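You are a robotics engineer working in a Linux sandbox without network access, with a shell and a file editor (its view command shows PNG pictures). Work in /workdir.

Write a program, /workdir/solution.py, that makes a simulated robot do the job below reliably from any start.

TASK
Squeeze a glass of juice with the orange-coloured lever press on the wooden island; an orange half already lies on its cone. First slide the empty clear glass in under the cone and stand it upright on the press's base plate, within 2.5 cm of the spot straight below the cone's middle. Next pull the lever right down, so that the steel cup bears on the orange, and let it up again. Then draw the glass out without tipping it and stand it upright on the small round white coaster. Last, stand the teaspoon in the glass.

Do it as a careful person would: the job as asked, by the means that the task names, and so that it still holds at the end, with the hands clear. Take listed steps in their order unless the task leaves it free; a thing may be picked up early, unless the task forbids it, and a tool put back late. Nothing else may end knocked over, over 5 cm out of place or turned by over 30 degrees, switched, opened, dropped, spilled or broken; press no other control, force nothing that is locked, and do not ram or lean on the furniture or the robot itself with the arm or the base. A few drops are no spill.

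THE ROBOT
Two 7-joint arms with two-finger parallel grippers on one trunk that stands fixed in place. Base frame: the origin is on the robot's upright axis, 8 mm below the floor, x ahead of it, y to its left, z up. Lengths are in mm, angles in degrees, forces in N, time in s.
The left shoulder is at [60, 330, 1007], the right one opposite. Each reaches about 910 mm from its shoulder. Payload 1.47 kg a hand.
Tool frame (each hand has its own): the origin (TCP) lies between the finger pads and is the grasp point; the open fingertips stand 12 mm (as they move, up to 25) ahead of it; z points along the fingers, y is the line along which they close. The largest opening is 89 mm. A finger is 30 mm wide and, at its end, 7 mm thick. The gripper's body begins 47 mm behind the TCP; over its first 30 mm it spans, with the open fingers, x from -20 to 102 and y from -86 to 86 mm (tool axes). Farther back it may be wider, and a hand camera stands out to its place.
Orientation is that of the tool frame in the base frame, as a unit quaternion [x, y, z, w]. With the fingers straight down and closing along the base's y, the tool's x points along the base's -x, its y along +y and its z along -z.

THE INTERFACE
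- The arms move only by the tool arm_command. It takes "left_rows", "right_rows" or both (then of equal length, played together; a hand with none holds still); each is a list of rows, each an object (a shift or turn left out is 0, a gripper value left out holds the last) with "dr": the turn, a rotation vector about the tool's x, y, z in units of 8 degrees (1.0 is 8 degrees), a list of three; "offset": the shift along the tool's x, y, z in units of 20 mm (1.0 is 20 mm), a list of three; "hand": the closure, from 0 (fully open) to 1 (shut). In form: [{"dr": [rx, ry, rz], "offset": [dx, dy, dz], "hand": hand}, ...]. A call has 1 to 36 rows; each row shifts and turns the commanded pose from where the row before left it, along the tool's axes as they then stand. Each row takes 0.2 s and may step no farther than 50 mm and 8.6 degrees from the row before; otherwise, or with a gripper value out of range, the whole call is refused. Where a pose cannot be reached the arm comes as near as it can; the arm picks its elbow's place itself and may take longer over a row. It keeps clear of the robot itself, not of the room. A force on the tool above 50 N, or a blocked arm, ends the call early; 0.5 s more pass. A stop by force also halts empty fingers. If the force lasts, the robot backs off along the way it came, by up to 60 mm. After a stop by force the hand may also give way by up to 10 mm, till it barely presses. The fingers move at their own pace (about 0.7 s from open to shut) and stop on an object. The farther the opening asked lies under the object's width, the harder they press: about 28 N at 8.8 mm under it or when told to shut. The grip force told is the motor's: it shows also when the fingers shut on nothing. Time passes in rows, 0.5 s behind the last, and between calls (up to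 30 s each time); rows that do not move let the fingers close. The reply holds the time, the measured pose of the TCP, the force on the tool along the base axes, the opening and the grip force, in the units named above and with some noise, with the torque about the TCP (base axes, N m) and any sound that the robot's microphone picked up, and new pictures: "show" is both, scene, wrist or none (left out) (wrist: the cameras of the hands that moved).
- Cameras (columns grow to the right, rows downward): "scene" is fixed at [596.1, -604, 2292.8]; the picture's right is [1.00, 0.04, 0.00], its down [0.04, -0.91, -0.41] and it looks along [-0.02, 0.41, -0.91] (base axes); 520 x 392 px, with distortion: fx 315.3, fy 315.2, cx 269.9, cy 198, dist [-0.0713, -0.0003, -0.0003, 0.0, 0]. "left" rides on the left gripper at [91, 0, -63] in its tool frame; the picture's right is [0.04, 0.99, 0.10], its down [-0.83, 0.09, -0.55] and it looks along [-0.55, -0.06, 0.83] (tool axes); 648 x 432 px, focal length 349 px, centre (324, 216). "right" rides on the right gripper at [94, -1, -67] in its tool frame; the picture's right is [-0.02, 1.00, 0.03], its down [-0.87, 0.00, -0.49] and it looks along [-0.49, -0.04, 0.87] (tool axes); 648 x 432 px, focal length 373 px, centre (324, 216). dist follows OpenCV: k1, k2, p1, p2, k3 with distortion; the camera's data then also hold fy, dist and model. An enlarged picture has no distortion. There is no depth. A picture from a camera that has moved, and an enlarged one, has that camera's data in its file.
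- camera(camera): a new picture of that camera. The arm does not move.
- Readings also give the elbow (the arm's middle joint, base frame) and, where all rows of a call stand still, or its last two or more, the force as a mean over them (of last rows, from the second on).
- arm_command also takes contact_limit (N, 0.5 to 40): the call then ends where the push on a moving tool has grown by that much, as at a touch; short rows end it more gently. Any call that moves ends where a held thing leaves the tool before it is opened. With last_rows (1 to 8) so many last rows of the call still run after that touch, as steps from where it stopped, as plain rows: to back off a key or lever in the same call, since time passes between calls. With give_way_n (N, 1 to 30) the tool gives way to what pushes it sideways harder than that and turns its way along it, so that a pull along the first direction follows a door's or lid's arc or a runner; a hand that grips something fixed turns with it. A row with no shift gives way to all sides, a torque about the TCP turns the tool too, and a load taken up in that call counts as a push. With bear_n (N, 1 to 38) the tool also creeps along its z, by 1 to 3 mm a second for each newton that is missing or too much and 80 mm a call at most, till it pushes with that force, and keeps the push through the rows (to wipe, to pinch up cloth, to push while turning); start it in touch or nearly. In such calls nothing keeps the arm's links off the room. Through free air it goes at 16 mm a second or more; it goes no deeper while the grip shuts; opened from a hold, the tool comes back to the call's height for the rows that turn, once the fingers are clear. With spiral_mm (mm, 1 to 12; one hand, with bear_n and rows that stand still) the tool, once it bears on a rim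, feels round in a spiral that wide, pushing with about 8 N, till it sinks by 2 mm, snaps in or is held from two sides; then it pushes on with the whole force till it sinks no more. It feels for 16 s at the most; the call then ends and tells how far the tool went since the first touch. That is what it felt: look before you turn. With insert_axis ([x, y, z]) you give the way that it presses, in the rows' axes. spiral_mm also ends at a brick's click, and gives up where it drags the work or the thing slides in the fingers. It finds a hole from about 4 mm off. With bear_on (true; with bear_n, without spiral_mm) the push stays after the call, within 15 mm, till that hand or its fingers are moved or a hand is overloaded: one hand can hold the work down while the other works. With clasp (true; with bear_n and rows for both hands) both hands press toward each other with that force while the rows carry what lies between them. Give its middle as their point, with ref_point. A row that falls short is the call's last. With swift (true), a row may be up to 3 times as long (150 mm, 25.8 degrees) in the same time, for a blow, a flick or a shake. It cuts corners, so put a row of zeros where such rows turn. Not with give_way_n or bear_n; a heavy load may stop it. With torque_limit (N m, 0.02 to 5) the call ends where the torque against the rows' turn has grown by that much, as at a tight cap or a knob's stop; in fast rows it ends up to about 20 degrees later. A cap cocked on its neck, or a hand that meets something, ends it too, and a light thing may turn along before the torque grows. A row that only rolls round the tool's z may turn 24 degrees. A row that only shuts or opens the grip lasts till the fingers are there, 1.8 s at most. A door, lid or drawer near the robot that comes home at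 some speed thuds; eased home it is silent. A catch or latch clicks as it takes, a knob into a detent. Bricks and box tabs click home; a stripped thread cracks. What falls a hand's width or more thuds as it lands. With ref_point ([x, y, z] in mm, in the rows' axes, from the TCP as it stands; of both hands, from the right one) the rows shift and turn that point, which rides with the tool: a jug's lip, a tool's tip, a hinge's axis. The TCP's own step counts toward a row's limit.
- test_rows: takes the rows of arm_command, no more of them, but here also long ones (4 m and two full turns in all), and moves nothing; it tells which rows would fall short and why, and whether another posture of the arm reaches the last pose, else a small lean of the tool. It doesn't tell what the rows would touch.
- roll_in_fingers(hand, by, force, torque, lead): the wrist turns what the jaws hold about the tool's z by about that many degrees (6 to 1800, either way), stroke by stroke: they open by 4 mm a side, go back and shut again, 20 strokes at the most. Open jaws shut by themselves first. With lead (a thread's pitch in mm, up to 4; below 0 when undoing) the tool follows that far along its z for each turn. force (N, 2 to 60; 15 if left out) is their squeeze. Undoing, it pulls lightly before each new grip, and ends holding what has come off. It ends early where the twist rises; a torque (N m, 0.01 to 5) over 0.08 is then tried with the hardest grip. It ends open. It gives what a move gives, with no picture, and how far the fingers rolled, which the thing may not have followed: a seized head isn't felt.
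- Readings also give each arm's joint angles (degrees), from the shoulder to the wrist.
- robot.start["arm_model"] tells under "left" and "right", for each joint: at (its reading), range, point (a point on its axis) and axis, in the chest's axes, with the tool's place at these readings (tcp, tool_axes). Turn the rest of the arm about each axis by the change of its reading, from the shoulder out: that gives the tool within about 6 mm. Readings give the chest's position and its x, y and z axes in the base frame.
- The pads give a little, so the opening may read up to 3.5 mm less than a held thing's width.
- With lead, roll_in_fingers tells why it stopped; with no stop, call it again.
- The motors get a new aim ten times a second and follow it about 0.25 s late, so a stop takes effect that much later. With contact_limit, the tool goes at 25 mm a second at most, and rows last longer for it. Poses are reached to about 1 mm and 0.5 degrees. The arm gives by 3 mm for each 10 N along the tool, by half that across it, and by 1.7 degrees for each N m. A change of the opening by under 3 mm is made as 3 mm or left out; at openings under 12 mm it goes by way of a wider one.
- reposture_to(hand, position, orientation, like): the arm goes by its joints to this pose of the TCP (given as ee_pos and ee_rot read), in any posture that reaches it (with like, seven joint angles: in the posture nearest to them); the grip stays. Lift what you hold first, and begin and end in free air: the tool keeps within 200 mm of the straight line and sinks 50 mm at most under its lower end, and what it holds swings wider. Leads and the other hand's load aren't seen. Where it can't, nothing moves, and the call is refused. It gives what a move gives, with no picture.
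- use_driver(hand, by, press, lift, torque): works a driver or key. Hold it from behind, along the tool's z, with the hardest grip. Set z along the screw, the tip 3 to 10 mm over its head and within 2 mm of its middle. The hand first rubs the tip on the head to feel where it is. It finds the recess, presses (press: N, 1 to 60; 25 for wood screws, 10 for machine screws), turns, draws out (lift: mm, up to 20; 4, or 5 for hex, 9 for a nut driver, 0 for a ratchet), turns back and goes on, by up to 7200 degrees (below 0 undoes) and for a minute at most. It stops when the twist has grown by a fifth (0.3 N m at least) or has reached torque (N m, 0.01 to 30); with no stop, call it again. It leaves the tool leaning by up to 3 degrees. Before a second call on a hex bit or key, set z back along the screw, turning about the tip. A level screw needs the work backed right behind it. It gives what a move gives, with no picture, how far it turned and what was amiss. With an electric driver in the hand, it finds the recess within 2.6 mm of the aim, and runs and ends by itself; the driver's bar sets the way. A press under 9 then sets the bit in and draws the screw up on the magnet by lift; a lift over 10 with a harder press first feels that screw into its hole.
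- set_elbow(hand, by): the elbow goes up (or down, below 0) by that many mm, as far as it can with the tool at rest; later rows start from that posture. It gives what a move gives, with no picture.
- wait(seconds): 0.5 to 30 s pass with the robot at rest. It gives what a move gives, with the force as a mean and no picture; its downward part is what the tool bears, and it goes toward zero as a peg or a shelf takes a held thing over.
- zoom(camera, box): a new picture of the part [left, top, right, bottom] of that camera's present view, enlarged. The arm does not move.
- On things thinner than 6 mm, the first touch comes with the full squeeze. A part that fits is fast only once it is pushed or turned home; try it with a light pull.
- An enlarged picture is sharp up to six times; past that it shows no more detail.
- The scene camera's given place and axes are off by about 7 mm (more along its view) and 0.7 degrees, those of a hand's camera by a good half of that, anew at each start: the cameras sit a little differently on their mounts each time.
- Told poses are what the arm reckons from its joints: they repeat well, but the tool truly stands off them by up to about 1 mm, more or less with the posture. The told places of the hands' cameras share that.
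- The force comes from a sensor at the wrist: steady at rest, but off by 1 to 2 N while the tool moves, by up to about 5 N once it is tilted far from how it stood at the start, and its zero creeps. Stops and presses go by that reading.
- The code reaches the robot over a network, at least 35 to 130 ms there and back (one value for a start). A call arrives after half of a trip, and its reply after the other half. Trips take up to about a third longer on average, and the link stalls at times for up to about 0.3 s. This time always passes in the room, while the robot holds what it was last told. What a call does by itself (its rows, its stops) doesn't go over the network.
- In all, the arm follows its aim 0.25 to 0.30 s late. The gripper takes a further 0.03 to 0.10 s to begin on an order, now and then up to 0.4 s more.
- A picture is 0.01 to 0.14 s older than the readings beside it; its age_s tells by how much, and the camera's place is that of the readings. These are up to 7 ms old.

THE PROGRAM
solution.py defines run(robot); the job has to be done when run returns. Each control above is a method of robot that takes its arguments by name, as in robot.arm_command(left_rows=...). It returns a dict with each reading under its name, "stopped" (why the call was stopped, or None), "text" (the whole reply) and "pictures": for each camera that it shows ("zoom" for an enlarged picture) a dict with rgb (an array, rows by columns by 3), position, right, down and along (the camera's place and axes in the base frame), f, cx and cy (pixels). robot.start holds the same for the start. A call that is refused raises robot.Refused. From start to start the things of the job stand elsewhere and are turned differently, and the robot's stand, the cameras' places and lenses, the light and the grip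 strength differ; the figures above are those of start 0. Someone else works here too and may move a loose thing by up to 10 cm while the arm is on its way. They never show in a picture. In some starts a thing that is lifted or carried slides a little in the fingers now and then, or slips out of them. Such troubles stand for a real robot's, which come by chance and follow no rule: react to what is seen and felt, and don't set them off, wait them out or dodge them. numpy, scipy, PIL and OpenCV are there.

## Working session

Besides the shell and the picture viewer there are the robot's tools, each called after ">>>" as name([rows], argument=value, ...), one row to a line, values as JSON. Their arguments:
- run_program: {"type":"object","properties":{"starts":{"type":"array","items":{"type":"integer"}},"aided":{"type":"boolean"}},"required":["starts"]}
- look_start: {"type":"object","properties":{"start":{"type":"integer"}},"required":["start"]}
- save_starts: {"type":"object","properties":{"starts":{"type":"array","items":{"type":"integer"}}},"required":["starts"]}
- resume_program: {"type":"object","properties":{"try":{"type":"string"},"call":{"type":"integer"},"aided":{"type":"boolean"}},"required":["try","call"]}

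Start 0 reads:
time_s: 0.0
left_ee_pos: [327.2, 329.8, 1230.0]
left_ee_rot: [0.0, 1.0, -0.001, 0.0]
left_force: [0.0, 0.0, 0.0]
left_moment: [0.0, 0.0, 0.0]
left_width: 88.8
left_finger_force: 0.0
left_joint angles: [89.6, -52.4, -32.6, 96.6, -32.0, 126.3, -132.0]
left_elbow: [87.1, 535.0, 1220.9]
right_ee_pos: [326.9, -330.3, 1229.2]
right_ee_rot: [0.0, 1.0, 0.0, 0.0]
right_force: [0.0, 0.0, 0.0]
right_moment: [0.0, 0.0, 0.0]
right_width: 88.8
right_finger_force: 0.1
right_joint angles: [65.1, -41.9, -29.8, 98.9, -21.9, 117.2, -148.4]
right_elbow: [16.3, -488.0, 1256.0]
chest position: [-0.1, -0.1, 1007.0]
chest axes: [[1.0, 0.0, 0.0], [0.0, 1.0, 0.0], [0.0, 0.0, 1.0]]
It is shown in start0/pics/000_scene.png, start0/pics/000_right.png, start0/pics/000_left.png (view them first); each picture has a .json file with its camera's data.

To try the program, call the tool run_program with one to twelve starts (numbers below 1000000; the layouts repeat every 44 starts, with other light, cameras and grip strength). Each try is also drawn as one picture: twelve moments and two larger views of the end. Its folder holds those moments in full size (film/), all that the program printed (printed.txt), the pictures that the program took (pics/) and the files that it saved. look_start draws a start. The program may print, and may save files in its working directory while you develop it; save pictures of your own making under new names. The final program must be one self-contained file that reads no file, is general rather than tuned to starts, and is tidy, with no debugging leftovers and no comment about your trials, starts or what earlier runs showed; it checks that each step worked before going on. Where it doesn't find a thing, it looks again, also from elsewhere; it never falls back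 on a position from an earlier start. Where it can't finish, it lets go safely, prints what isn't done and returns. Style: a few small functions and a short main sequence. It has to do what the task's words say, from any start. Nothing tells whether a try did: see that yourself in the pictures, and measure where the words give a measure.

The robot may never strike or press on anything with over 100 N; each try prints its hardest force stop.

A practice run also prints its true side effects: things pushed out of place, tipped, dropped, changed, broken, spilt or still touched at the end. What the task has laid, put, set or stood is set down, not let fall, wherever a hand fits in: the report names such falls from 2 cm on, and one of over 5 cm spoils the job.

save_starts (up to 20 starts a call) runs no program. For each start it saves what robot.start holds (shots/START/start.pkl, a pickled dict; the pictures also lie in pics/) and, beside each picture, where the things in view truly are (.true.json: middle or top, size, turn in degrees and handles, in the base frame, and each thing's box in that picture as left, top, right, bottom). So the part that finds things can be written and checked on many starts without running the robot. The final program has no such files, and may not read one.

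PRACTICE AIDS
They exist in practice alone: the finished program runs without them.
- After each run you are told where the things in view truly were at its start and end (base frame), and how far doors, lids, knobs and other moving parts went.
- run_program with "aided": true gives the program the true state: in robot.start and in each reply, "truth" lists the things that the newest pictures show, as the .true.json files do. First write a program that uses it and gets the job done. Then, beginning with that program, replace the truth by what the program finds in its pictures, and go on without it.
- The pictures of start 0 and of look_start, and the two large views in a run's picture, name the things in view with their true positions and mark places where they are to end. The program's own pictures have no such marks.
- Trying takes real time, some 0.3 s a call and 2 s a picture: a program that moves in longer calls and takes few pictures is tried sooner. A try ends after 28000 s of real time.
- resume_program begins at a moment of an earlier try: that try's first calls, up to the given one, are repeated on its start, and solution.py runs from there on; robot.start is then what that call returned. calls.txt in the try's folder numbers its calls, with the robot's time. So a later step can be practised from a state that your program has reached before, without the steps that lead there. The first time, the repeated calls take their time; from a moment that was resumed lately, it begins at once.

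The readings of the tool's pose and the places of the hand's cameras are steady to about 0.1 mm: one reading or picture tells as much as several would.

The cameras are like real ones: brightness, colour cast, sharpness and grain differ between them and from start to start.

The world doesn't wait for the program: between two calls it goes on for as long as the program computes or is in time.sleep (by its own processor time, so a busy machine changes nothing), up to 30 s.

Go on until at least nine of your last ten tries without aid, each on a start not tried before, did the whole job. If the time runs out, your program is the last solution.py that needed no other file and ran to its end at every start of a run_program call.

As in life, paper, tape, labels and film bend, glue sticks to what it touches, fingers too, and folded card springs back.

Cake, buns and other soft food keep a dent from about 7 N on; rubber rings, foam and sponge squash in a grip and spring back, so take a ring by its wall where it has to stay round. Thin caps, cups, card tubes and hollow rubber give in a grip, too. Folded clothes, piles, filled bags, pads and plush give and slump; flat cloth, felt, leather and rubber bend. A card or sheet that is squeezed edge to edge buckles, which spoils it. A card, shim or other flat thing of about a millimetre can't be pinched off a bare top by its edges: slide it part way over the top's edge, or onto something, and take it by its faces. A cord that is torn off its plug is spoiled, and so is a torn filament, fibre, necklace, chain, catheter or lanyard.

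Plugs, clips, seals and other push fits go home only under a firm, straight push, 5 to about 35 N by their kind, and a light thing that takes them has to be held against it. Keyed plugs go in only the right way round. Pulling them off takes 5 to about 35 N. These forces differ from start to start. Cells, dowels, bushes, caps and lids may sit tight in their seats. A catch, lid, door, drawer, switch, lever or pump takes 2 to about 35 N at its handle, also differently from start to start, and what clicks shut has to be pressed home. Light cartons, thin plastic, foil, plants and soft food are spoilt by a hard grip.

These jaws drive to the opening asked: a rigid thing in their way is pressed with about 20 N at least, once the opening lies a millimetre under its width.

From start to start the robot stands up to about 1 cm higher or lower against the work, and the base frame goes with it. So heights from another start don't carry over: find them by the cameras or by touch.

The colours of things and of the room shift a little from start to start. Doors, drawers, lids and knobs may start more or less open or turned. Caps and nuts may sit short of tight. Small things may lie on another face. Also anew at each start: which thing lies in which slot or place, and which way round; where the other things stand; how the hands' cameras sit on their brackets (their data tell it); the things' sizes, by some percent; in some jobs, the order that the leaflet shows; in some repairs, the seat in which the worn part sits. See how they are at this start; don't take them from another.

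```bash
cd /workdir && ls -laR . | head -50 && cat start0/pics/*.json; nproc; free -g; python3 --version
```

```text
.:
total 16
drwxr-xr-x  4 agent agent 4096 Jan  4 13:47 .
drwxr-xr-x 22 root  root  4096 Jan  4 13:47 ..
drwxr-xr-x  2 agent agent 4096 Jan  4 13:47 pics
drwxr-xr-x  3 agent agent 4096 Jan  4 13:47 start0

./pics:
total 8
drwxr-xr-x 2 agent agent 4096 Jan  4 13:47 .
drwxr-xr-x 4 agent agent 4096 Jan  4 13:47 ..

./start0:
total 12
drwxr-xr-x 3 agent agent 4096 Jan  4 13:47 .
drwxr-xr-x 4 agent agent 4096 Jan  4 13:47 ..
drwxr-xr-x 2 agent agent 4096 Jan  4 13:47 pics

./start0/pics:
total 1028
drwxr-xr-x 2 agent agent   4096 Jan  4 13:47 .
drwxr-xr-x 3 agent agent   4096 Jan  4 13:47 ..
-rw-r--r-- 1 agent agent    197 Jan  1  1970 000_left.json
-rw-r--r-- 1 agent agent 392386 Jan  1  1970 000_left.png
-rw-r--r-- 1 agent agent    197 Jan  1  1970 000_right.json
-rw-r--r-- 1 agent agent 310154 Jan  1  1970 000_right.png
-rw-r--r-- 1 agent agent    272 Jan  1  1970 000_scene.json
-rw-r--r-- 1 agent agent 324659 Jan  1  1970 000_scene.png
{"position": [236.4, 329.8, 1294.8], "right": [-0.0443, 0.9935, -0.1058], "down": [0.8316, 0.0953, 0.5472], "along": [0.5536, -0.0638, -0.8304], "f": 348.6, "cx": 324.0, "cy": 216.0, "age_s": 0.08}{"position": [233.5, -330.9, 1296.2], "right": [0.0158, 0.9994, -0.0318], "down": [0.872, 0.0018, 0.4895], "along": [0.4893, -0.0355, -0.8714], "f": 373.4, "cx": 324.0, "cy": 216.0, "age_s": 0.104}{"position": [596.1, -604.0, 2292.8], "right": [0.9992, 0.0397, 0.0], "down": [0.0362, -0.9113, -0.4102], "along": [-0.0163, 0.4099, -0.912], "f": 315.3, "cx": 269.9, "cy": 198.0, "fy": 315.2, "dist": [-0.0713, -0.0003, -0.0003, 0.0, 0], "model": "radial", "age_s": 0.093}2
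               total        used        free      shared  buff/cache   available
Mem:               3           0           3           0           0           3
Swap:              0           0           0
Python 3.13.15
```

View /workdir/start0/pics/000_scene.png

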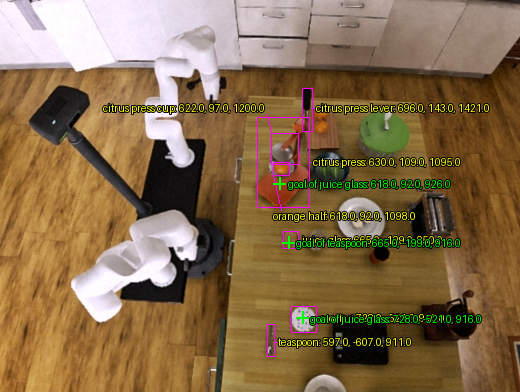

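View /workdir/start0/pics/000_right.png

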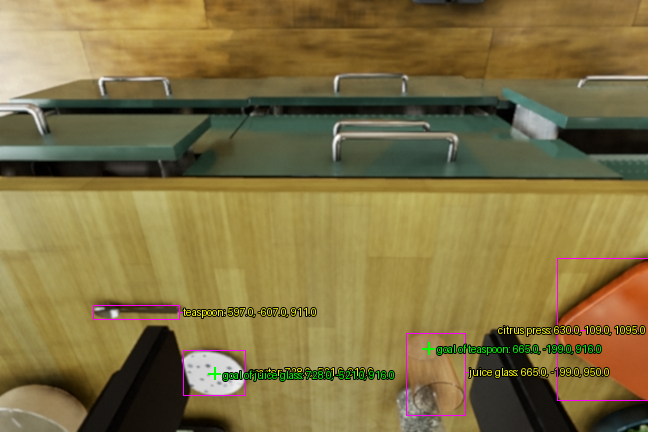

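View /workdir/start0/pics/000_left.png

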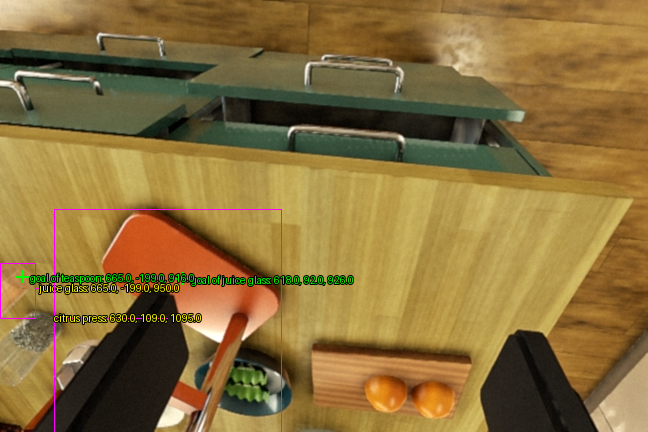

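>>> save_starts(starts=[0,1,2,3,4,5,6,7,8,9,10,11,12,13,14,15,16,17,18,19])

```text
shots/0: start.pkl, pics/000_scene.true.json, pics/000_right.true.json, pics/000_left.true.json
shots/1: start.pkl, pics/000_scene.true.json, pics/000_right.true.json, pics/000_left.true.json
shots/2: start.pkl, pics/000_scene.true.json, pics/000_right.true.json, pics/000_left.true.json
shots/3: start.pkl, pics/000_scene.true.json, pics/000_right.true.json, pics/000_left.true.json
shots/4: start.pkl, pics/000_scene.true.json, pics/000_right.true.json, pics/000_left.true.json
shots/5: start.pkl, pics/000_scene.true.json, pics/000_right.true.json, pics/000_left.true.json
shots/6: start.pkl, pics/000_scene.true.json, pics/000_right.true.json, pics/000_left.true.json
shots/7: start.pkl, pics/000_scene.true.json, pics/000_right.true.json, pics/000_left.true.json
shots/8: start.pkl, pics/000_scene.true.json, pics/000_right.true.json, pics/000_left.true.json
shots/9: start.pkl, pics/000_scene.true.json, pics/000_right.true.json, pics/000_left.true.json
shots/10: start.pkl, pics/000_scene.true.json, pics/000_right.true.json, pics/000_left.true.json
shots/11: start.pkl, pics/000_scene.true.json, pics/000_right.true.json, pics/000_left.true.json
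shots/12: start.pkl, pics/000_scene.true.json, pics/000_right.true.json, pics/000_left.true.json
shots/13: start.pkl, pics/000_scene.true.json, pics/000_right.true.json, pics/000_left.true.json
shots/14: start.pkl, pics/000_scene.true.json, pics/000_right.true.json, pics/000_left.true.json
shots/15: start.pkl, pics/000_scene.true.json, pics/000_right.true.json, pics/000_left.true.json
shots/16: start.pkl, pics/000_scene.true.json, pics/000_right.true.json, pics/000_left.true.json
shots/17: start.pkl, pics/000_scene.true.json, pics/000_right.true.json, pics/000_left.true.json
shots/18: start.pkl, pics/000_scene.true.json, pics/000_right.true.json, pics/000_left.true.json
shots/19: start.pkl, pics/000_scene.true.json, pics/000_right.true.json, pics/000_left.true.json
```

```bash
cd /workdir && ls shots/0 shots/0/pics && cat shots/0/pics/000_scene.true.json && echo && cat shots/0/pics/000_right.true.json && python3 -c "
import pickle
s=pickle.load(open('shots/0/start.pkl','rb'))
for k,v in s.items():
    if k=='pictures':
        for c,p in v.items():
            print(c,{a:(b if a!='rgb' else b.shape) for a,b in p.items()})
    else: print(repr(k),repr(v))
"; pip list 2>/dev/null
```

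```text
shots/0:
pics
start.pkl

shots/0/pics:
000_left.json
000_left.png
000_left.true.json
000_right.json
000_right.png
000_right.true.json
000_scene.json
000_scene.png
000_scene.true.json
{"time_s": 0.0, "things": [{"name": "juice glass", "centre": [665.0, -199.0, 950.0], "size": [64.0, 62.0, 85.0], "yaw": 23.0, "tilt": 0, "foot_top_z": [908.0, 992.0], "box": [283, 231, 298, 248]}, {"name": "citrus press cup stand", "top": [618.0, 92.0, 926.0], "size": [100.0, 100.0], "yaw": 143.0}, {"name": "citrus press lever", "centre": [696.0, 143.0, 1421.0], "handles": [[692.0, 138.0, 1463.0]], "moves": "turns", "axis": [0.8, -0.6, 0.0], "pivot": [684.0, 181.0, 1263.0], "now": -0.0, "shut_open": [0.0, 85.0], "box": [302, 88, 312, 131]}, {"name": "coaster", "centre": [728.0, -521.0, 910.0], "size": [101.0, 101.0, 6.0], "yaw": -15.0, "tilt": 0, "foot_top_z": [908.0, 913.0], "box": [291, 306, 316, 332]}, {"name": "teaspoon", "centre": [597.0, -607.0, 911.0], "size": [118.0, 22.0, 8.0], "yaw": -90.0, "tilt": 2, "foot_top_z": [905.0, 916.0], "box": [267, 324, 274, 356]}, {"name": "juice glass", "top": [665.0, -199.0, 916.0], "size": [37.0, 37.0], "yaw": 23.0}, {"name": "citrus press cup", "centre": [622.0, 97.0, 1200.0], "moves": "slides", "axis": [0.0, 0.0, -1.0], "now": 0.0, "shut_open": [0.0, 78.0], "box": [271, 133, 298, 164]}, {"name": "orange half", "centre": [618.0, 92.0, 1098.0], "size": [74.0, 74.0, 36.0], "yaw": 73.0, "tilt": 0, "foot_top_z": [1080.0, 1116.0], "box": [273, 162, 289, 175]}, {"name": "citrus press", "centre": [630.0, 109.0, 1095.0], "size": [170.0, 250.0, 375.0], "yaw": -37.0, "tilt": 0, "foot_top_z": [908.0, 1283.0], "box": [257, 117, 309, 207]}]}
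{"time_s": 0.0, "things": [{"name": "juice glass", "centre": [665.0, -199.0, 950.0], "size": [64.0, 62.0, 85.0], "yaw": 23.0, "tilt": 0, "foot_top_z": [908.0, 992.0], "box": [406, 333, 465, 415]}, {"name": "citrus press cup stand", "top": [618.0, 92.0, 926.0], "size": [100.0, 100.0], "yaw": 143.0}, {"name": "citrus press lever", "centre": [696.0, 143.0, 1421.0], "handles": [[692.0, 138.0, 1463.0]], "moves": "turns", "axis": [0.8, -0.6, 0.0], "pivot": [684.0, 181.0, 1263.0], "now": -0.0, "shut_open": [0.0, 85.0]}, {"name": "coaster", "centre": [728.0, -521.0, 910.0], "size": [101.0, 101.0, 6.0], "yaw": -15.0, "tilt": 0, "foot_top_z": [908.0, 913.0], "box": [183, 350, 245, 395]}, {"name": "teaspoon", "centre": [597.0, -607.0, 911.0], "size": [118.0, 22.0, 8.0], "yaw": -90.0, "tilt": 2, "foot_top_z": [905.0, 916.0], "box": [93, 305, 179, 319]}, {"name": "juice glass", "top": [665.0, -199.0, 916.0], "size": [37.0, 37.0], "yaw": 23.0}, {"name": "citrus press cup", "centre": [622.0, 97.0, 1200.0], "moves": "slides", "axis": [0.0, 0.0, -1.0], "now": 0.0, "shut_open": [0.0, 78.0]}, {"name": "orange half", "centre": [618.0, 92.0, 1098.0], "size": [74.0, 74.0, 36.0], "yaw": 73.0, "tilt": 0, "foot_top_z": [1080.0, 1116.0]}, {"name": "citrus press", "centre": [630.0, 109.0, 1095.0], "size": [170.0, 250.0, 375.0], "yaw": -37.0, "tilt": 0, "foot_top_z": [908.0, 1283.0], "box": [557, 258, 648, 400]}]}'stopped' None
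'text' 'time_s: 0.0\nleft_ee_pos: [327.2, 329.8, 1230.0]\nleft_ee_rot: [0.0, 1.0, -0.001, 0.0]\nleft_force: [0.0, 0.0, 0.0]\nleft_moment: [0.0, 0.0, 0.0]\nleft_width: 88.8\nleft_finger_force: 0.0\nleft_joint angles: [89.6, -52.4, -32.6, 96.6, -32.0, 126.3, -132.0]\nleft_elbow: [87.1, 535.0, 1220.9]\nright_ee_pos: [326.9, -330.3, 1229.2]\nright_ee_rot: [0.0, 1.0, 0.0, 0.0]\nright_force: [0.0, 0.0, 0.0]\nright_moment: [0.0, 0.0, 0.0]\nright_width: 88.8\nright_finger_force: 0.1\nright_joint angles: [65.1, -41.9, -29.8, 98.9, -21.9, 117.2, -148.4]\nright_elbow: [16.3, -488.0, 1256.0]\nchest position: [-0.1, -0.1, 1007.0]\nchest axes: [[1.0, 0.0, 0.0], [0.0, 1.0, 0.0], [0.0, 0.0, 1.0]]'
'time_s' 0.0
'left_ee_pos' [327.2, 329.8, 1230.0]
'left_ee_rot' [0.0, 1.0, -0.001, 0.0]
'left_force' [0.0, 0.0, 0.0]
'left_moment' [0.0, 0.0, 0.0]
'left_width' 88.8
'left_finger_force' 0.0
'left_joint angles' [89.6, -52.4, -32.6, 96.6, -32.0, 126.3, -132.0]
'left_elbow' [87.1, 535.0, 1220.9]
'right_ee_pos' [326.9, -330.3, 1229.2]
'right_ee_rot' [0.0, 1.0, 0.0, 0.0]
'right_force' [0.0, 0.0, 0.0]
'right_moment' [0.0, 0.0, 0.0]
'right_width' 88.8
'right_finger_force' 0.1
'right_joint angles' [65.1, -41.9, -29.8, 98.9, -21.9, 117.2, -148.4]
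'right_elbow' [16.3, -488.0, 1256.0]
'chest position' [-0.1, -0.1, 1007.0]
'chest axes' [[1.0, 0.0, 0.0], [0.0, 1.0, 0.0], [0.0, 0.0, 1.0]]
scene {'position': array([ 596.1, -604. , 2292.8]), 'right': array([0.9992, 0.0397, 0.    ]), 'down': array([ 0.0362, -0.9113, -0.4102]), 'along': array([-0.0163,  0.4099, -0.912 ]), 'f': 315.3, 'cx': 269.9, 'cy': 198.0, 'fy': 315.2, 'dist': array([-0.0713, -0.0003, -0.0003,  0.    ,  0.    ]), 'model': 'radial', 'age_s': 0.093, 'rgb': (392, 520, 3)}
right {'position': array([ 233.5, -330.9, 1296.2]), 'right': array([ 0.0158,  0.9994, -0.0318]), 'down': array([0.872 , 0.0018, 0.4895]), 'along': array([ 0.4893, -0.0355, -0.8714]), 'f': 373.4, 'cx': 324.0, 'cy': 216.0, 'age_s': 0.104, 'rgb': (432, 648, 3)}
left {'position': array([ 236.4,  329.8, 1294.8]), 'right': array([-0.0443,  0.9935, -0.1058]), 'down': array([0.8316, 0.0953, 0.5472]), 'along': array([ 0.5536, -0.0638, -0.8304]), 'f': 348.6, 'cx': 324.0, 'cy': 216.0, 'age_s': 0.08, 'rgb': (432, 648, 3)}
'arm_model' {'left': {'at': [89.64, -52.4, -32.62, 96.65, -31.97, 126.26, -131.98], 'range': [[-175.0, 175.0], [-116.0, 118.0], [-175.0, 175.0], [-3.0, 181.0], [-175.0, 175.0], [-95.0, 178.0], [-175.0, 175.0]], 'point': [[60.0, 330.0, 0.0], [60.0, 330.0, 0.0], [58.5, 562.1, 178.8], [87.0, 535.3, 213.8], [276.1, 386.7, 469.6], [276.1, 386.7, 469.6], [327.0, 330.1, 372.7]], 'axis': [[0.0, 0.0, -1.0], [1.0, 0.0063, 0.0], [0.005, -0.7923, -0.6101], [0.8402, 0.3342, -0.4271], [-0.5392, 0.5987, -0.5923], [0.7433, 0.6689, -0.0005], [-0.0004, 0.0011, 1.0]], 'slides': [False, False, False, False, False, False, False], 'tcp': [327.1, 329.9, 222.9], 'tool_axes': [[-1.0, -0.0001, -0.0004], [-0.0001, 1.0, -0.0011], [0.0004, -0.0011, -1.0]]}, 'right': {'at': [65.12, -41.85, -29.83, 98.87, -21.9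, 117.24, -148.4], 'range': [[-175.0, 175.0], [-116.0, 118.0], [-175.0, 175.0], [-3.0, 181.0], [-175.0, 175.0], [-95.0, 178.0], [-175.0, 175.0]], 'point': [[60.0, -330.0, 0.0], [60.0, -330.0, 0.0], [-22.2, -507.4, 218.2], [15.7, -487.6, 248.6], [262.4, -369.9, 469.1], [262.4, -369.9, 469.1], [327.1, -330.1, 372.1]], 'axis': [[0.0, 0.0, 1.0], [-0.9072, 0.4207, 0.0], [-0.2807, -0.6053, 0.7449], [-0.6311, 0.7011, 0.3319], [0.7578, 0.4657, 0.4571], [-0.5237, 0.8519, 0.0002], [-0.0007, -0.0002, -1.0]], 'slides': [False, False, False, False, False, False, False], 'tcp': [327.0, -330.2, 222.3], 'tool_axes': [[-1.0, 0.0004, 0.0007], [0.0004, 1.0, -0.0002], [-0.0007, -0.0002, -1.0]]}}
```

>>> save_starts(starts=[20,21,22,23,24,25,26,27,28,29,30,31])

```text
shots/20: start.pkl, pics/000_scene.true.json, pics/000_right.true.json, pics/000_left.true.json
shots/21: start.pkl, pics/000_scene.true.json, pics/000_right.true.json, pics/000_left.true.json
shots/22: start.pkl, pics/000_scene.true.json, pics/000_right.true.json, pics/000_left.true.json
shots/23: start.pkl, pics/000_scene.true.json, pics/000_right.true.json, pics/000_left.true.json
shots/24: start.pkl, pics/000_scene.true.json, pics/000_right.true.json, pics/000_left.true.json
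shots/25: start.pkl, pics/000_scene.true.json, pics/000_right.true.json, pics/000_left.true.json
shots/26: start.pkl, pics/000_scene.true.json, pics/000_right.true.json, pics/000_left.true.json
shots/27: start.pkl, pics/000_scene.true.json, pics/000_right.true.json, pics/000_left.true.json
shots/28: start.pkl, pics/000_scene.true.json, pics/000_right.true.json, pics/000_left.true.json
shots/29: start.pkl, pics/000_scene.true.json, pics/000_right.true.json, pics/000_left.true.json
shots/30: start.pkl, pics/000_scene.true.json, pics/000_right.true.json, pics/000_left.true.json
shots/31: start.pkl, pics/000_scene.true.json, pics/000_right.true.json, pics/000_left.true.json
```

```bash
cd /workdir && cat > tab.py <<'E'
import json,sys,glob,os
import numpy as np
for s in sorted(int(x) for x in os.listdir('shots')):
    t=json.load(open(f'shots/{s}/pics/000_scene.true.json'))['things']
    d={}
    for x in t:
        d.setdefault(x['name'],x)
    g=d['juice glass'];p=d['citrus press'];l=d['citrus press lever'];c=d['coaster'];sp=d['teaspoon'];st=d['citrus press cup stand'];o=d['orange half']
    f=lambda v:'('+','.join('%d'%a for a in v)+')'
    print(s,'G',f(g['centre']),f(g['size']),'P',f(st['top']),p['yaw'],f(p['size']),'L',f(l['pivot']),f(l['handles'][0]),l['now'],l['shut_open'][1],'C',f(c['centre']),f(c['size']),'S',f(sp['centre']),f(sp['size']),sp['yaw'],sp['tilt'],'O',f(o['size']),o['foot_top_z'])
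E
python3 tab.py
python3 -c "
from PIL import Image
for k in range(0,18,6):
    W=Image.new('RGB',(520*3,392*2))
    for i in range(6):
        W.paste(Image.open(f'shots/{k+i}/pics/000_scene.png'),(520*(i%3),392*(i//3)))
    W.save(f'/tmp/m{k}.png')
"
```

```text
0 G (665,-199,950) (64,62,85) P (618,92,926) -37.0 (170,250,375) L (684,181,1263) (692,138,1463) -0.0 85.0 C (728,-521,910) (101,101,6) S (597,-607,911) (118,22,8) -90.0 2 O (74,74,36) [1080.0, 1116.0]
1 G (532,142,953) (65,64,87) P (587,404,928) -25.0 (170,250,375) L (633,504,1265) (650,464,1465) -0.0 85.0 C (622,-105,913) (102,102,6) S (466,-200,913) (120,23,8) -87.0 2 O (74,74,36) [1082.0, 1118.0]
2 G (468,127,938) (67,66,89) P (675,293,912) -29.0 (170,250,375) L (728,390,1249) (742,349,1449) -0.0 85.0 C (778,-167,896) (98,98,6) S (670,-58,897) (124,23,8) -61.0 2 O (74,74,36) [1066.0, 1102.0]
3 G (572,-77,944) (68,66,90) P (608,94,917) -34.0 (170,250,375) L (670,185,1254) (680,143,1454) -0.0 85.0 C (506,-314,902) (101,101,6) S (716,-413,902) (125,23,8) -160.0 2 O (74,74,36) [1071.0, 1107.0]
4 G (351,118,932) (64,62,84) P (488,343,908) -24.0 (170,250,375) L (533,444,1245) (550,404,1445) -0.0 85.0 C (544,-225,893) (97,97,6) S (540,2,893) (117,22,7) 159.0 2 O (74,74,36) [1062.0, 1098.0]
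5 G (373,-460,942) (63,62,84) P (650,-248,918) -72.0 (170,250,375) L (755,-215,1255) (737,-254,1455) -0.0 85.0 C (306,-579,903) (97,97,6) S (383,-719,903) (116,22,7) -4.0 2 O (74,74,36) [1072.0, 1108.0]Traceback (most recent call last):
  File "/workdir/tab.py", line 8, in <module>
    g=d['juice glass'];p=d['citrus press'];l=d['citrus press lever'];c=d['coaster'];sp=d['teaspoon'];st=d['citrus press cup stand'];o=d['orange half']
                         ~^^^^^^^^^^^^^^^^
KeyError: 'citrus press'
```

```bash
cd /workdir && cat > tab.py <<'E'
import json,sys,glob,os
import numpy as np
from collections import defaultdict
for s in sorted(int(x) for x in os.listdir('shots')):
    d={}
    miss=[]
    for cam in ('scene','left','right'):
      t=json.load(open(f'shots/{s}/pics/000_{cam}.true.json'))['things']
      for x in t:
        d.setdefault(x['name'],x)
      if cam=='scene': miss=[n for n in ('juice glass','citrus press','citrus press lever','coaster','teaspoon','orange half') if n not in d or 'box' not in d[n]]
    D=lambda n: defaultdict(lambda:[[0]] ,d.get(n,{}))
    g=D('juice glass');p=D('citrus press');l=D('citrus press lever');c=D('coaster');sp=D('teaspoon');st=D('citrus press cup stand');o=D('orange half')
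    f=lambda v:'('+','.join('%d'%a for a in np.ravel(v))+')'
    print(s,'G',f(g['centre']),f(g['size']),'P',f(st['top']),st['yaw']-180 if 'citrus press cup stand' in d else 0,'L',l['now'],'C',f(c['centre']),f(c['size']),'S',f(sp['centre']),f(sp['size']),sp['yaw'],sp['tilt'],miss)
E
python3 tab.py
```

```text
0 G (665,-199,950) (64,62,85) P (618,92,926) -37.0 L -0.0 C (728,-521,910) (101,101,6) S (597,-607,911) (118,22,8) -90.0 2 []
1 G (532,142,953) (65,64,87) P (587,404,928) -25.0 L -0.0 C (622,-105,913) (102,102,6) S (466,-200,913) (120,23,8) -87.0 2 []
2 G (468,127,938) (67,66,89) P (675,293,912) -29.0 L -0.0 C (778,-167,896) (98,98,6) S (670,-58,897) (124,23,8) -61.0 2 []
3 G (572,-77,944) (68,66,90) P (608,94,917) -34.0 L -0.0 C (506,-314,902) (101,101,6) S (716,-413,902) (125,23,8) -160.0 2 []
4 G (351,118,932) (64,62,84) P (488,343,908) -24.0 L -0.0 C (544,-225,893) (97,97,6) S (540,2,893) (117,22,7) 159.0 2 []
5 G (373,-460,942) (63,62,84) P (650,-248,918) -72.0 L -0.0 C (306,-579,903) (97,97,6) S (383,-719,903) (116,22,7) -4.0 2 []
6 G (557,100,950) (64,63,85) P (741,335,925) -8.0 L -0.0 C (673,-245,910) (102,102,6) S (677,-32,910) (118,22,8) 7.0 2 ['citrus press']
7 G (686,49,947) (68,66,90) P (712,246,919) -30.0 L -0.0 C (808,-280,904) (98,98,6) S (612,-195,905) (125,23,8) 178.0 2 ['citrus press']
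8 G (502,-46,937) (65,63,86) P (501,214,912) -37.0 L -0.0 C (358,-113,897) (97,97,6) S (409,-425,897) (119,22,8) -75.0 2 []
9 G (671,-138,947) (68,66,90) P (519,103,920) -11.0 L -0.0 C (577,-473,905) (103,103,6) S (349,-521,905) (125,23,8) -47.0 2 []
10 G (395,-53,953) (66,64,87) P (619,286,927) -40.0 L -0.0 C (505,-196,912) (99,99,6) S (534,-313,912) (121,23,8) 151.0 2 []
11 G (618,-117,942) (65,63,86) P (715,293,917) -37.0 L -0.0 C (835,-227,902) (99,99,6) S (633,-255,902) (119,22,8) -115.0 2 ['citrus press']
12 G (331,-538,935) (64,62,85) P (733,-268,910) -47.0 L -0.0 C (506,-713,895) (101,101,6) S (205,-676,895) (118,22,8) 92.0 2 ['citrus press']
13 G (408,-194,951) (64,62,84) P (585,303,927) -43.0 L -0.0 C (502,-84,912) (104,104,6) S (545,-206,912) (117,22,7) 44.0 2 []
14 G (485,-616,952) (68,66,90) P (691,-336,925) -77.0 L -0.0 C (409,-805,910) (97,97,6) S (278,-581,910) (124,23,8) 15.0 2 ['citrus press']
15 G (499,-665,949) (67,65,89) P (652,-535,923) -68.0 L -0.0 C (220,-826,907) (99,99,6) S (94,-900,908) (123,23,8) 144.0 2 ['citrus press']
16 G (521,-99,945) (65,63,86) P (669,132,920) -24.0 L -0.0 C (565,-262,905) (103,103,6) S (651,-392,905) (119,22,8) 157.0 2 ['citrus press']
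17 G (543,27,949) (66,65,88) P (658,308,923) -9.0 L -0.0 C (641,-320,908) (96,96,6) S (610,-134,908) (122,23,8) 161.0 2 []
18 G (731,-219,944) (63,62,84) P (711,215,920) -40.0 L -0.0 C (600,-392,905) (100,100,6) S (780,-318,905) (116,22,7) -17.0 2 ['citrus press']
19 G (369,-580,948) (63,62,84) P (635,-460,924) -53.0 L -0.0 C (304,-722,909) (104,104,6) S (194,-955,909) (116,22,7) 65.0 2 []
20 G (633,76,953) (66,64,87) P (663,253,928) -28.0 L -0.0 C (761,-232,913) (98,98,6) S (610,-102,913) (120,23,8) -155.0 2 []
21 G (352,-131,951) (63,61,83) P (478,189,927) -4.0 L -0.0 C (422,-39,912) (99,99,6) S (368,-284,912) (116,22,7) -29.0 2 []
22 G (529,82,940) (67,66,89) P (696,282,913) -20.0 L -0.0 C (681,-331,898) (99,99,6) S (481,-173,899) (124,23,8) 79.0 2 ['citrus press']
23 G (420,-481,940) (64,62,84) P (649,-306,915) -77.0 L -0.0 C (467,-823,900) (99,99,6) S (251,-678,900) (117,22,7) -168.0 2 []
24 G (343,-162,948) (65,63,86) P (515,74,923) -32.0 L -0.0 C (540,-210,908) (97,97,6) S (524,-423,908) (119,22,8) 7.0 2 []
25 G (415,68,936) (65,64,87) P (586,274,911) -5.0 L -0.0 C (607,-15,896) (104,104,6) S (397,-178,896) (120,22,8) -86.0 2 []
26 G (607,-247,951) (66,64,87) P (743,229,926) -13.0 L -0.0 C (813,-95,911) (102,102,6) S (706,-346,911) (121,23,8) -54.0 2 ['citrus press']
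27 G (719,63,939) (63,62,84) P (757,414,915) -1.0 L -0.0 C (881,-99,900) (103,103,6) S (849,51,900) (116,22,7) 100.0 2 ['citrus press', 'orange half']
28 G (602,48,936) (67,65,89) P (649,398,910) -2.0 L -0.0 C (732,-41,895) (104,104,6) S (450,-122,895) (123,23,8) 145.0 2 []
29 G (633,-200,946) (64,63,85) P (721,185,921) -14.0 L -0.0 C (721,-397,906) (97,97,6) S (835,-223,906) (118,22,8) 112.0 2 ['citrus press']
30 G (562,-163,952) (64,62,85) P (720,173,927) -6.0 L -0.0 C (668,-370,912) (102,102,6) S (661,-193,912) (118,22,8) -105.0 2 ['citrus press']
31 G (402,-75,936) (67,66,89) P (459,416,909) -32.0 L -0.0 C (662,-100,894) (104,104,6) S (462,-218,895) (124,23,8) -140.0 2 []
```

View /tmp/m0.png

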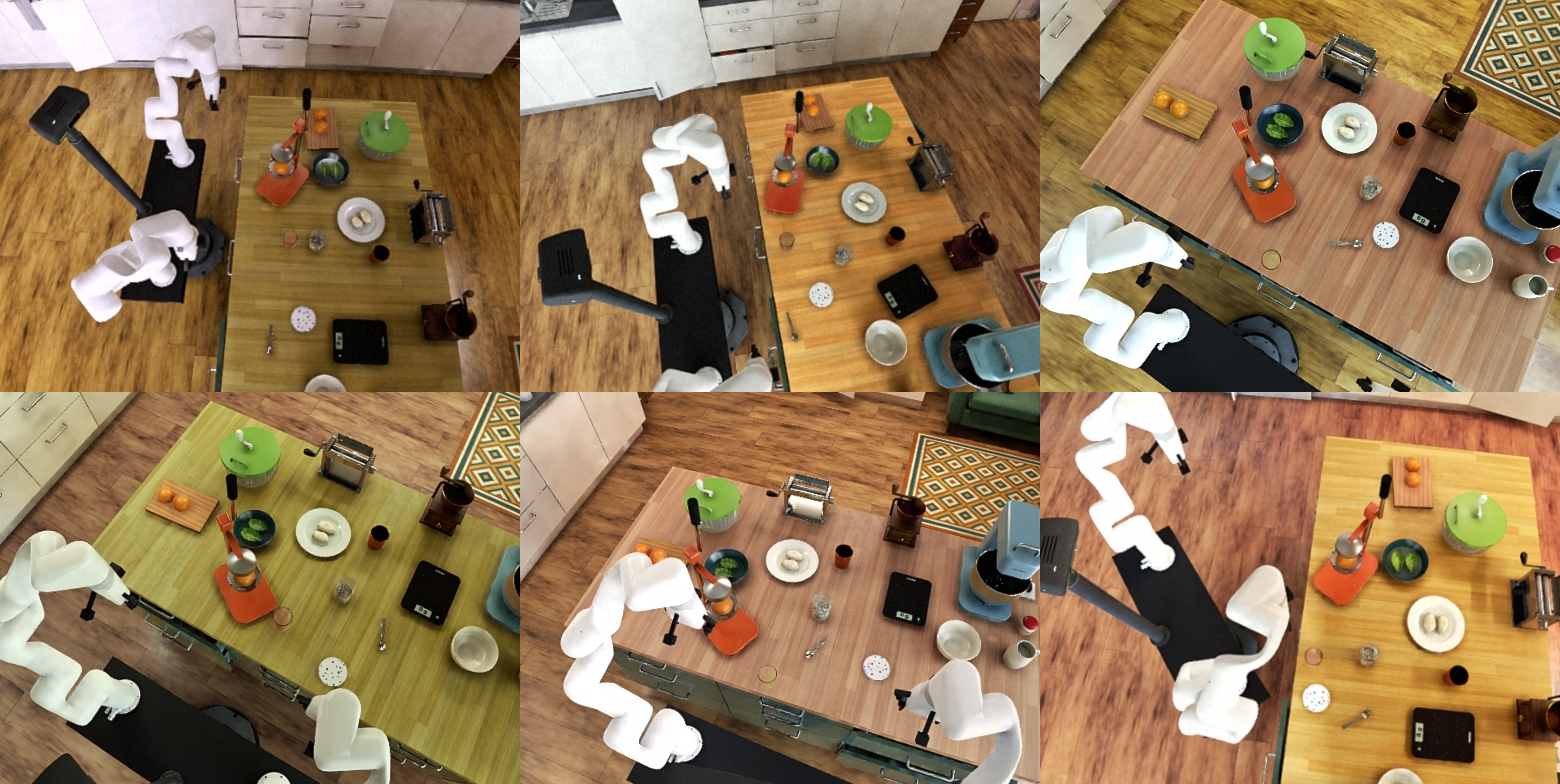

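View /tmp/m6.png

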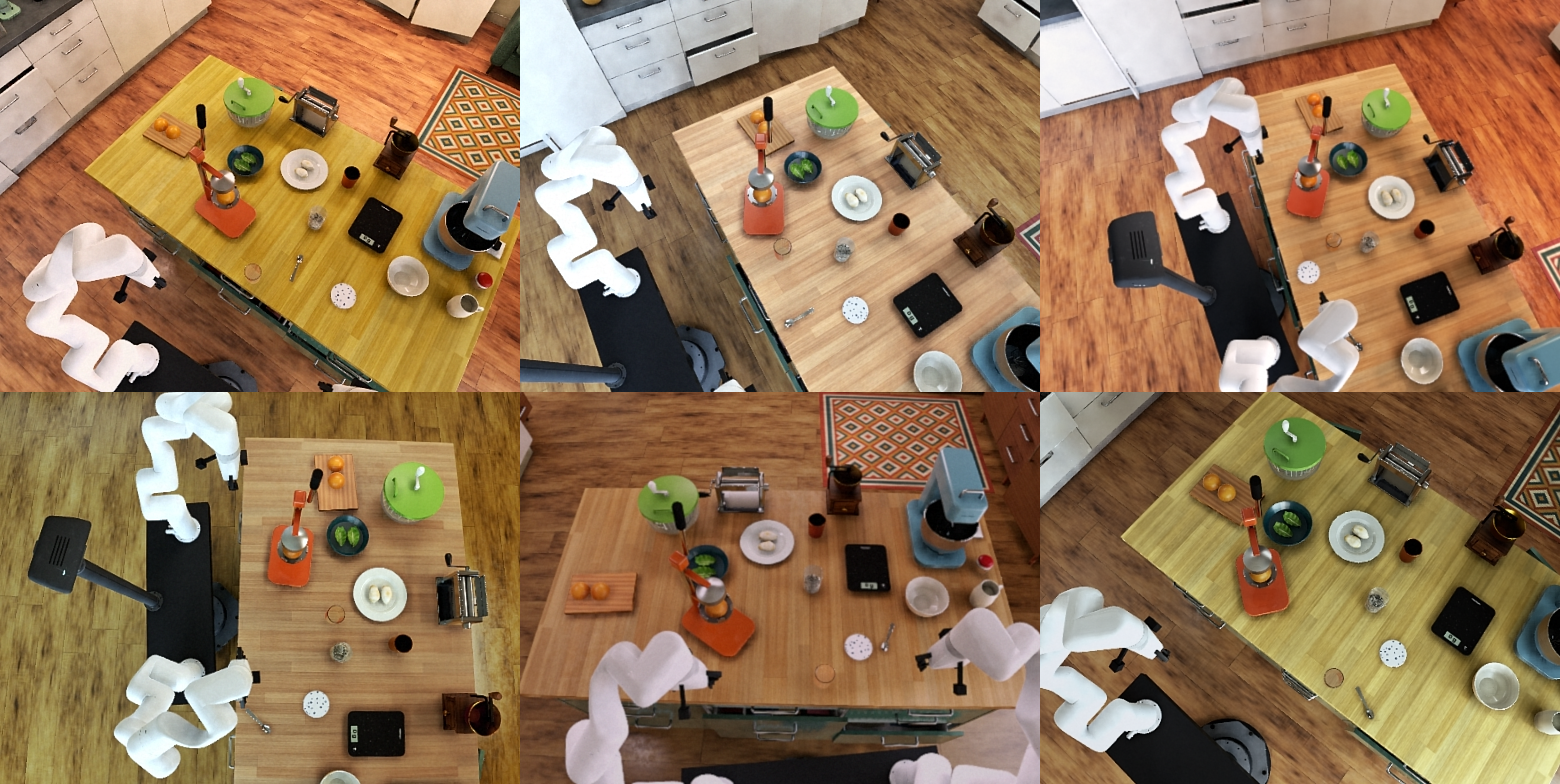

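```bash
cd /workdir && cat > solution.py <<'E'
import numpy as np
def run(robot):
    print(robot.start.keys())
    T=robot.start['truth']
    print(T)
    if isinstance(T,dict): T=T.get('things',T.get('scene'))
    for box in ([230,85,340,215],[260,115,320,185],[270,220,330,260],[255,295,325,365]):
        r=robot.zoom(camera='scene',box=box)
        print(r['text'])
        print({k:(v if k!='rgb' else v.shape) for k,v in r['pictures']['zoom'].items()})
    print(r.keys())
    r=robot.test_rows(right_rows=[{'offset':[-20,0,0]},{'offset':[-40,0,0]}])
    print(r)
    print(dir(robot))
E
python3 -c "
from PIL import Image
for k in range(12,32,6):
    W=Image.new('RGB',(520*3,392*2))
    for i in range(6):
        if k+i<32: W.paste(Image.open(f'shots/{k+i}/pics/000_scene.png'),(520*(i%3),392*(i//3)))
    W.save(f'/tmp/m{k}.png')
import json
for s in range(32):
    j=json.load(open(f'shots/{s}/pics/000_scene.json')); print(s,j['position'],j['along'],j['f'],j['dist'],Image.open(f'shots/{s}/pics/000_scene.png').size, [json.load(open(f'shots/{s}/pics/000_{c}.json'))['f'] for c in ('left','right')])
"
```

```text
0 [596.1, -604.0, 2292.8] [-0.0163, 0.4099, -0.912] 315.3 [-0.0713, -0.0003, -0.0003, 0.0, 0] (520, 392) [348.6, 373.4]
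1 [395.9, -273.8, 2244.1] [0.1058, 0.4507, -0.8864] 301.4 [-0.0704, 0.0198, -0.0013, 0.001, 0] (520, 392) [343.2, 404.3]
2 [406.6, -18.6, 2286.7] [0.2251, 0.1447, -0.9635] 381.0 [-0.0393, -0.003, -0.0008, -0.0001, 0] (520, 392) [413.8, 365.8]
3 [207.7, -240.9, 2286.6] [0.3315, 0.1902, -0.9241] 394.6 [-0.0551, 0.0087, -0.0014, 0.0, 0] (520, 392) [359.2, 377.3]
4 [-33.3, -87.9, 2220.7] [0.4766, 0.2, -0.8561] 389.8 [-0.0933, 0.0278, 0.0011, -0.0013, 0] (520, 392) [418.8, 336.7]
5 [234.0, -656.8, 2333.1] [0.1938, 0.2966, -0.9351] 388.6 [-0.0741, 0.0084, -0.0004, 0.0004, 0] (520, 392) [422.6, 359.5]
6 [282.9, -90.9, 2269.0] [0.3695, 0.2178, -0.9033] 343.5 [-0.0743, 0.0202, 0.0006, 0.0007, 0] (520, 392) [366.3, 359.2]
7 [431.7, -341.6, 2261.2] [0.2386, 0.4066, -0.8819] 350.6 [-0.048, 0.0145, -0.0006, -0.0012, 0] (520, 392) [357.5, 356.2]
8 [222.7, -327.9, 2279.7] [0.1564, 0.3477, -0.9245] 324.0 [-0.0758, 0.0159, 0.0006, -0.0013, 0] (520, 392) [408.5, 411.3]
9 [416.6, -277.8, 2329.3] [0.0131, 0.1942, -0.9809] 357.2 [-0.0951, 0.0225, -0.001, 0.0009, 0] (520, 392) [339.1, 399.0]
10 [36.2, 126.0, 2244.2] [0.4618, -0.0423, -0.886] 395.9 [-0.0851, 0.0219, 0.0012, -0.0014, 0] (520, 392) [421.1, 346.4]
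11 [444.5, -74.7, 2316.4] [0.2191, 0.1906, -0.9569] 395.3 [-0.083, 0.0182, 0.0004, -0.0009, 0] (520, 392) [345.8, 361.1]
12 [-8.2, -549.7, 2302.9] [0.4738, 0.1445, -0.8687] 354.8 [-0.104, 0.0274, -0.001, 0.0018, 0] (520, 392) [345.9, 416.0]
13 [140.4, -39.6, 2245.3] [0.3429, 0.1711, -0.9237] 314.4 [-0.0338, 0.0165, -0.0006, -0.0004, 0] (520, 392) [416.3, 394.6]
14 [-279.6, -1065.6, 1893.7] [0.587, 0.5899, -0.5545] 309.0 [-0.0453, 0.0283, 0.0001, 0.0002, 0] (520, 392) [383.2, 363.7]
15 [-385.2, -837.4, 2189.7] [0.5262, 0.3569, -0.7718] 318.6 [-0.0666, 0.0245, -0.0003, -0.0001, 0] (520, 392) [362.8, 337.9]
16 [166.8, 119.3, 2253.1] [0.41, -0.127, -0.9032] 478.3 [-0.1097, 0.0161, 0.0002, -0.0025, 0] (520, 392) [408.0, 351.5]
17 [347.2, -228.5, 2291.1] [0.2194, 0.3157, -0.9232] 321.9 [-0.0718, 0.0172, -0.0006, 0.0002, 0] (520, 392) [371.4, 367.8]
18 [316.5, 55.8, 2265.5] [0.3581, -0.0547, -0.9321] 497.3 [-0.046, 0.0262, -0.0011, 0.0008, 0] (520, 392) [356.2, 338.6]
19 [-183.0, -1581.9, 2178.7] [0.3733, 0.6621, -0.6498] 368.7 [-0.0742, 0.017, -0.0004, 0.0017, 0] (520, 392) [416.9, 392.6]
20 [488.5, -300.5, 2263.7] [0.1302, 0.4038, -0.9055] 354.0 [-0.0524, 0.0226, -0.0004, -0.0004, 0] (520, 392) [341.3, 341.8]
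21 [225.9, 209.0, 2244.8] [0.1515, -0.1148, -0.9818] 522.7 [-0.107, 0.036, -0.0004, 0.0027, 0] (520, 392) [335.2, 424.8]
22 [223.2, 14.8, 2294.3] [0.3792, 0.0318, -0.9248] 428.3 [-0.0569, 0.0071, -0.0004, -0.001, 0] (520, 392) [353.2, 397.6]
23 [-128.1, -1161.1, 1920.1] [0.5444, 0.5965, -0.5898] 309.8 [-0.0764, 0.0279, 0.0008, -0.0003, 0] (520, 392) [376.7, 342.8]
24 [46.2, -331.2, 2258.6] [0.403, 0.2862, -0.8693] 392.4 [-0.0368, -0.0036, 0.0004, -0.0008, 0] (520, 392) [338.9, 377.7]
25 [400.3, -64.1, 2260.9] [0.0454, 0.2346, -0.971] 389.2 [-0.0712, 0.0012, -0.0009, 0.0, 0] (520, 392) [350.4, 417.4]
26 [294.8, -127.8, 2260.4] [0.3606, 0.1936, -0.9124] 352.4 [-0.1059, 0.0283, 0.0004, -0.0006, 0] (520, 392) [414.5, 357.3]
27 [345.5, -179.5, 2233.3] [0.3778, 0.3974, -0.8362] 385.0 [-0.1046, 0.0142, -0.0012, -0.0015, 0] (520, 392) [380.4, 344.0]
28 [459.2, 129.3, 2272.4] [0.1428, 0.1316, -0.981] 396.4 [-0.1085, 0.0327, -0.0011, -0.0009, 0] (520, 392) [352.1, 344.4]
29 [394.8, -33.9, 2325.4] [0.2638, 0.044, -0.9636] 493.5 [-0.1052, 0.0184, 0.0006, 0.0002, 0] (520, 392) [352.8, 395.9]
30 [273.3, -352.5, 2241.5] [0.3455, 0.3617, -0.8659] 340.6 [-0.1102, 0.0309, -0.0013, 0.0007, 0] (520, 392) [360.5, 352.5]
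31 [153.6, -190.6, 2220.6] [0.2779, 0.3837, -0.8807] 333.7 [-0.1058, 0.0243, -0.0007, -0.0006, 0] (520, 392) [364.9, 336.5]
```

>>> run_program(starts=[0], aided=true)

```text
start 0: the program ran to its end; ended at 0 s after 5 calls; force stops 0; side effects: none; picture: runs/003_start0/film.png
truly, at the start (base frame, mm): juice glass middle [665.0, -199.0, 950.0], turned 23.0 degrees; citrus press cup stand top [618.0, 92.0, 926.0], turned 143.0 degrees; citrus press lever middle [696.0, 143.0, 1421.0], turned to -0.0 degrees (shut 0.0, open 85.0); coaster middle [728.0, -521.0, 910.0], turned -15.0 degrees; teaspoon middle [597.0, -607.0, 911.0], turned -90.0 degrees; juice glass top [665.0, -199.0, 916.0], turned 23.0 degrees; citrus press cup middle [622.0, 97.0, 1200.0], slid to 0.0 (shut 0.0, open 78.0); orange half middle [618.0, 92.0, 1098.0], turned 73.0 degrees; citrus press middle [630.0, 109.0, 1095.0], turned -37.0 degrees
truly, at the end (base frame, mm): juice glass middle [665.0, -199.0, 950.0], turned 23.0 degrees; citrus press cup stand top [618.0, 92.0, 926.0], turned 143.0 degrees; citrus press lever middle [696.0, 143.0, 1421.0], turned to -0.0 degrees (shut 0.0, open 85.0); coaster middle [728.0, -521.0, 910.0], turned -15.0 degrees; teaspoon middle [597.0, -607.0, 911.0], turned -90.0 degrees; juice glass top [665.0, -199.0, 916.0], turned 23.0 degrees; citrus press cup middle [622.0, 97.0, 1200.0], slid to 0.0 (shut 0.0, open 78.0); orange half middle [618.0, 92.0, 1098.0], turned 73.0 degrees; citrus press middle [630.0, 109.0, 1095.0], turned -37.0 degrees
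truly, parts that move: citrus press lever turns from 0 (shut) to 85 (open) degrees: -0 at the start, -0 to -0 on the way, -0 at the end; citrus press cup slides from 0 (shut) to 78 (open) mm: 0 at the start, 0 to 0 on the way, 0 at the end
 f, cx and cy of its own
{'position': array([ 596.1, -604. , 2292.8]), 'right': array([0.9992, 0.0397, 0.    ]), 'down': array([ 0.0362, -0.9113, -0.4102]), 'along': array([-0.0163,  0.4099, -0.912 ]), 'f': 1683.6, 'cx': 149.8, 'cy': -522.3, 'age_s': 0.093, 'rgb': (392, 520, 3)}
dict_keys(['stopped', 'text', '5.34 times; it has an f, cx and cy of its own', 'truth', 'pictures'])
{'stopped': None, 'text': 'right hand would fall short: row 1, 2 (row 1: the arm is stretched; short by 144.0 mm and 0.0 degrees; no clear posture reaches the last pose from here)', 'right hand would fall short': 'row 1, 2 (row 1: the arm is stretched; short by 144.0 mm and 0.0 degrees; no clear posture reaches the last pose from here)', 'truth': [{'name': 'juice glass', 'centre': [665.0, -199.0, 950.0], 'size': [64.0, 62.0, 85.0], 'yaw': 23.0, 'tilt': 0, 'foot_top_z': [908.0, 992.0]}, {'name': 'citrus press cup stand', 'top': [618.0, 92.0, 926.0], 'size': [100.0, 100.0], 'yaw': 143.0}, {'name': 'citrus press lever', 'centre': [696.0, 143.0, 1421.0], 'handles': [[692.0, 138.0, 1463.0]], 'moves': 'turns', 'axis': [0.8, -0.6, 0.0], 'pivot': [684.0, 181.0, 1263.0], 'now': -0.0, 'shut_open': [0.0, 85.0]}, {'name': 'coaster', 'centre': [728.0, -521.0, 910.0], 'size': [101.0, 101.0, 6.0], 'yaw': -15.0, 'tilt': 0, 'foot_top_z': [908.0, 913.0]}, {'name': 'teaspoon', 'centre': [597.0, -607.0, 911.0], 'size': [118.0, 22.0, 8.0], 'yaw': -90.0, 'tilt': 2, 'foot_top_z': [905.0, 916.0]}, {'name': 'juice glass', 'top': [665.0, -199.0, 916.0], 'size': [37.0, 37.0], 'yaw': 23.0},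 {'name': 'citrus press cup', 'centre': [622.0, 97.0, 1200.0], 'moves': 'slides', 'axis': [0.0, 0.0, -1.0], 'now': 0.0, 'shut_open': [0.0, 78.0]}, {'name': 'orange half', 'centre': [618.0, 92.0, 1098.0], 'size': [74.0, 74.0, 36.0], 'yaw': 73.0, 'tilt': 0, 'foot_top_z': [1080.0, 1116.0]}, {'name': 'citrus press', 'centre': [630.0, 109.0, 1095.0], 'size': [170.0, 250.0, 375.0], 'yaw': -37.0, 'tilt': 0, 'foot_top_z': [908.0, 1283.0]}], 'pictures': {}}
['Refused', '__class__', '__copy__', '__deepcopy__', '__delattr__', '__dict__', '__dir__', '__doc__', '__eq__', '__firstlineno__', '__format__', '__ge__', '__getattr__', '__getattribute__', '__getstate__', '__gt__', '__hash__', '__init__', '__init_subclass__', '__le__', '__lt__', '__module__', '__ne__', '__new__', '__reduce__', '__reduce_ex__', '__repr__', '__setattr__', '__sizeof__', '__static_attributes__', '__str__', '__subclasshook__', '__weakref__', '_answer', '_n', 'start']
```

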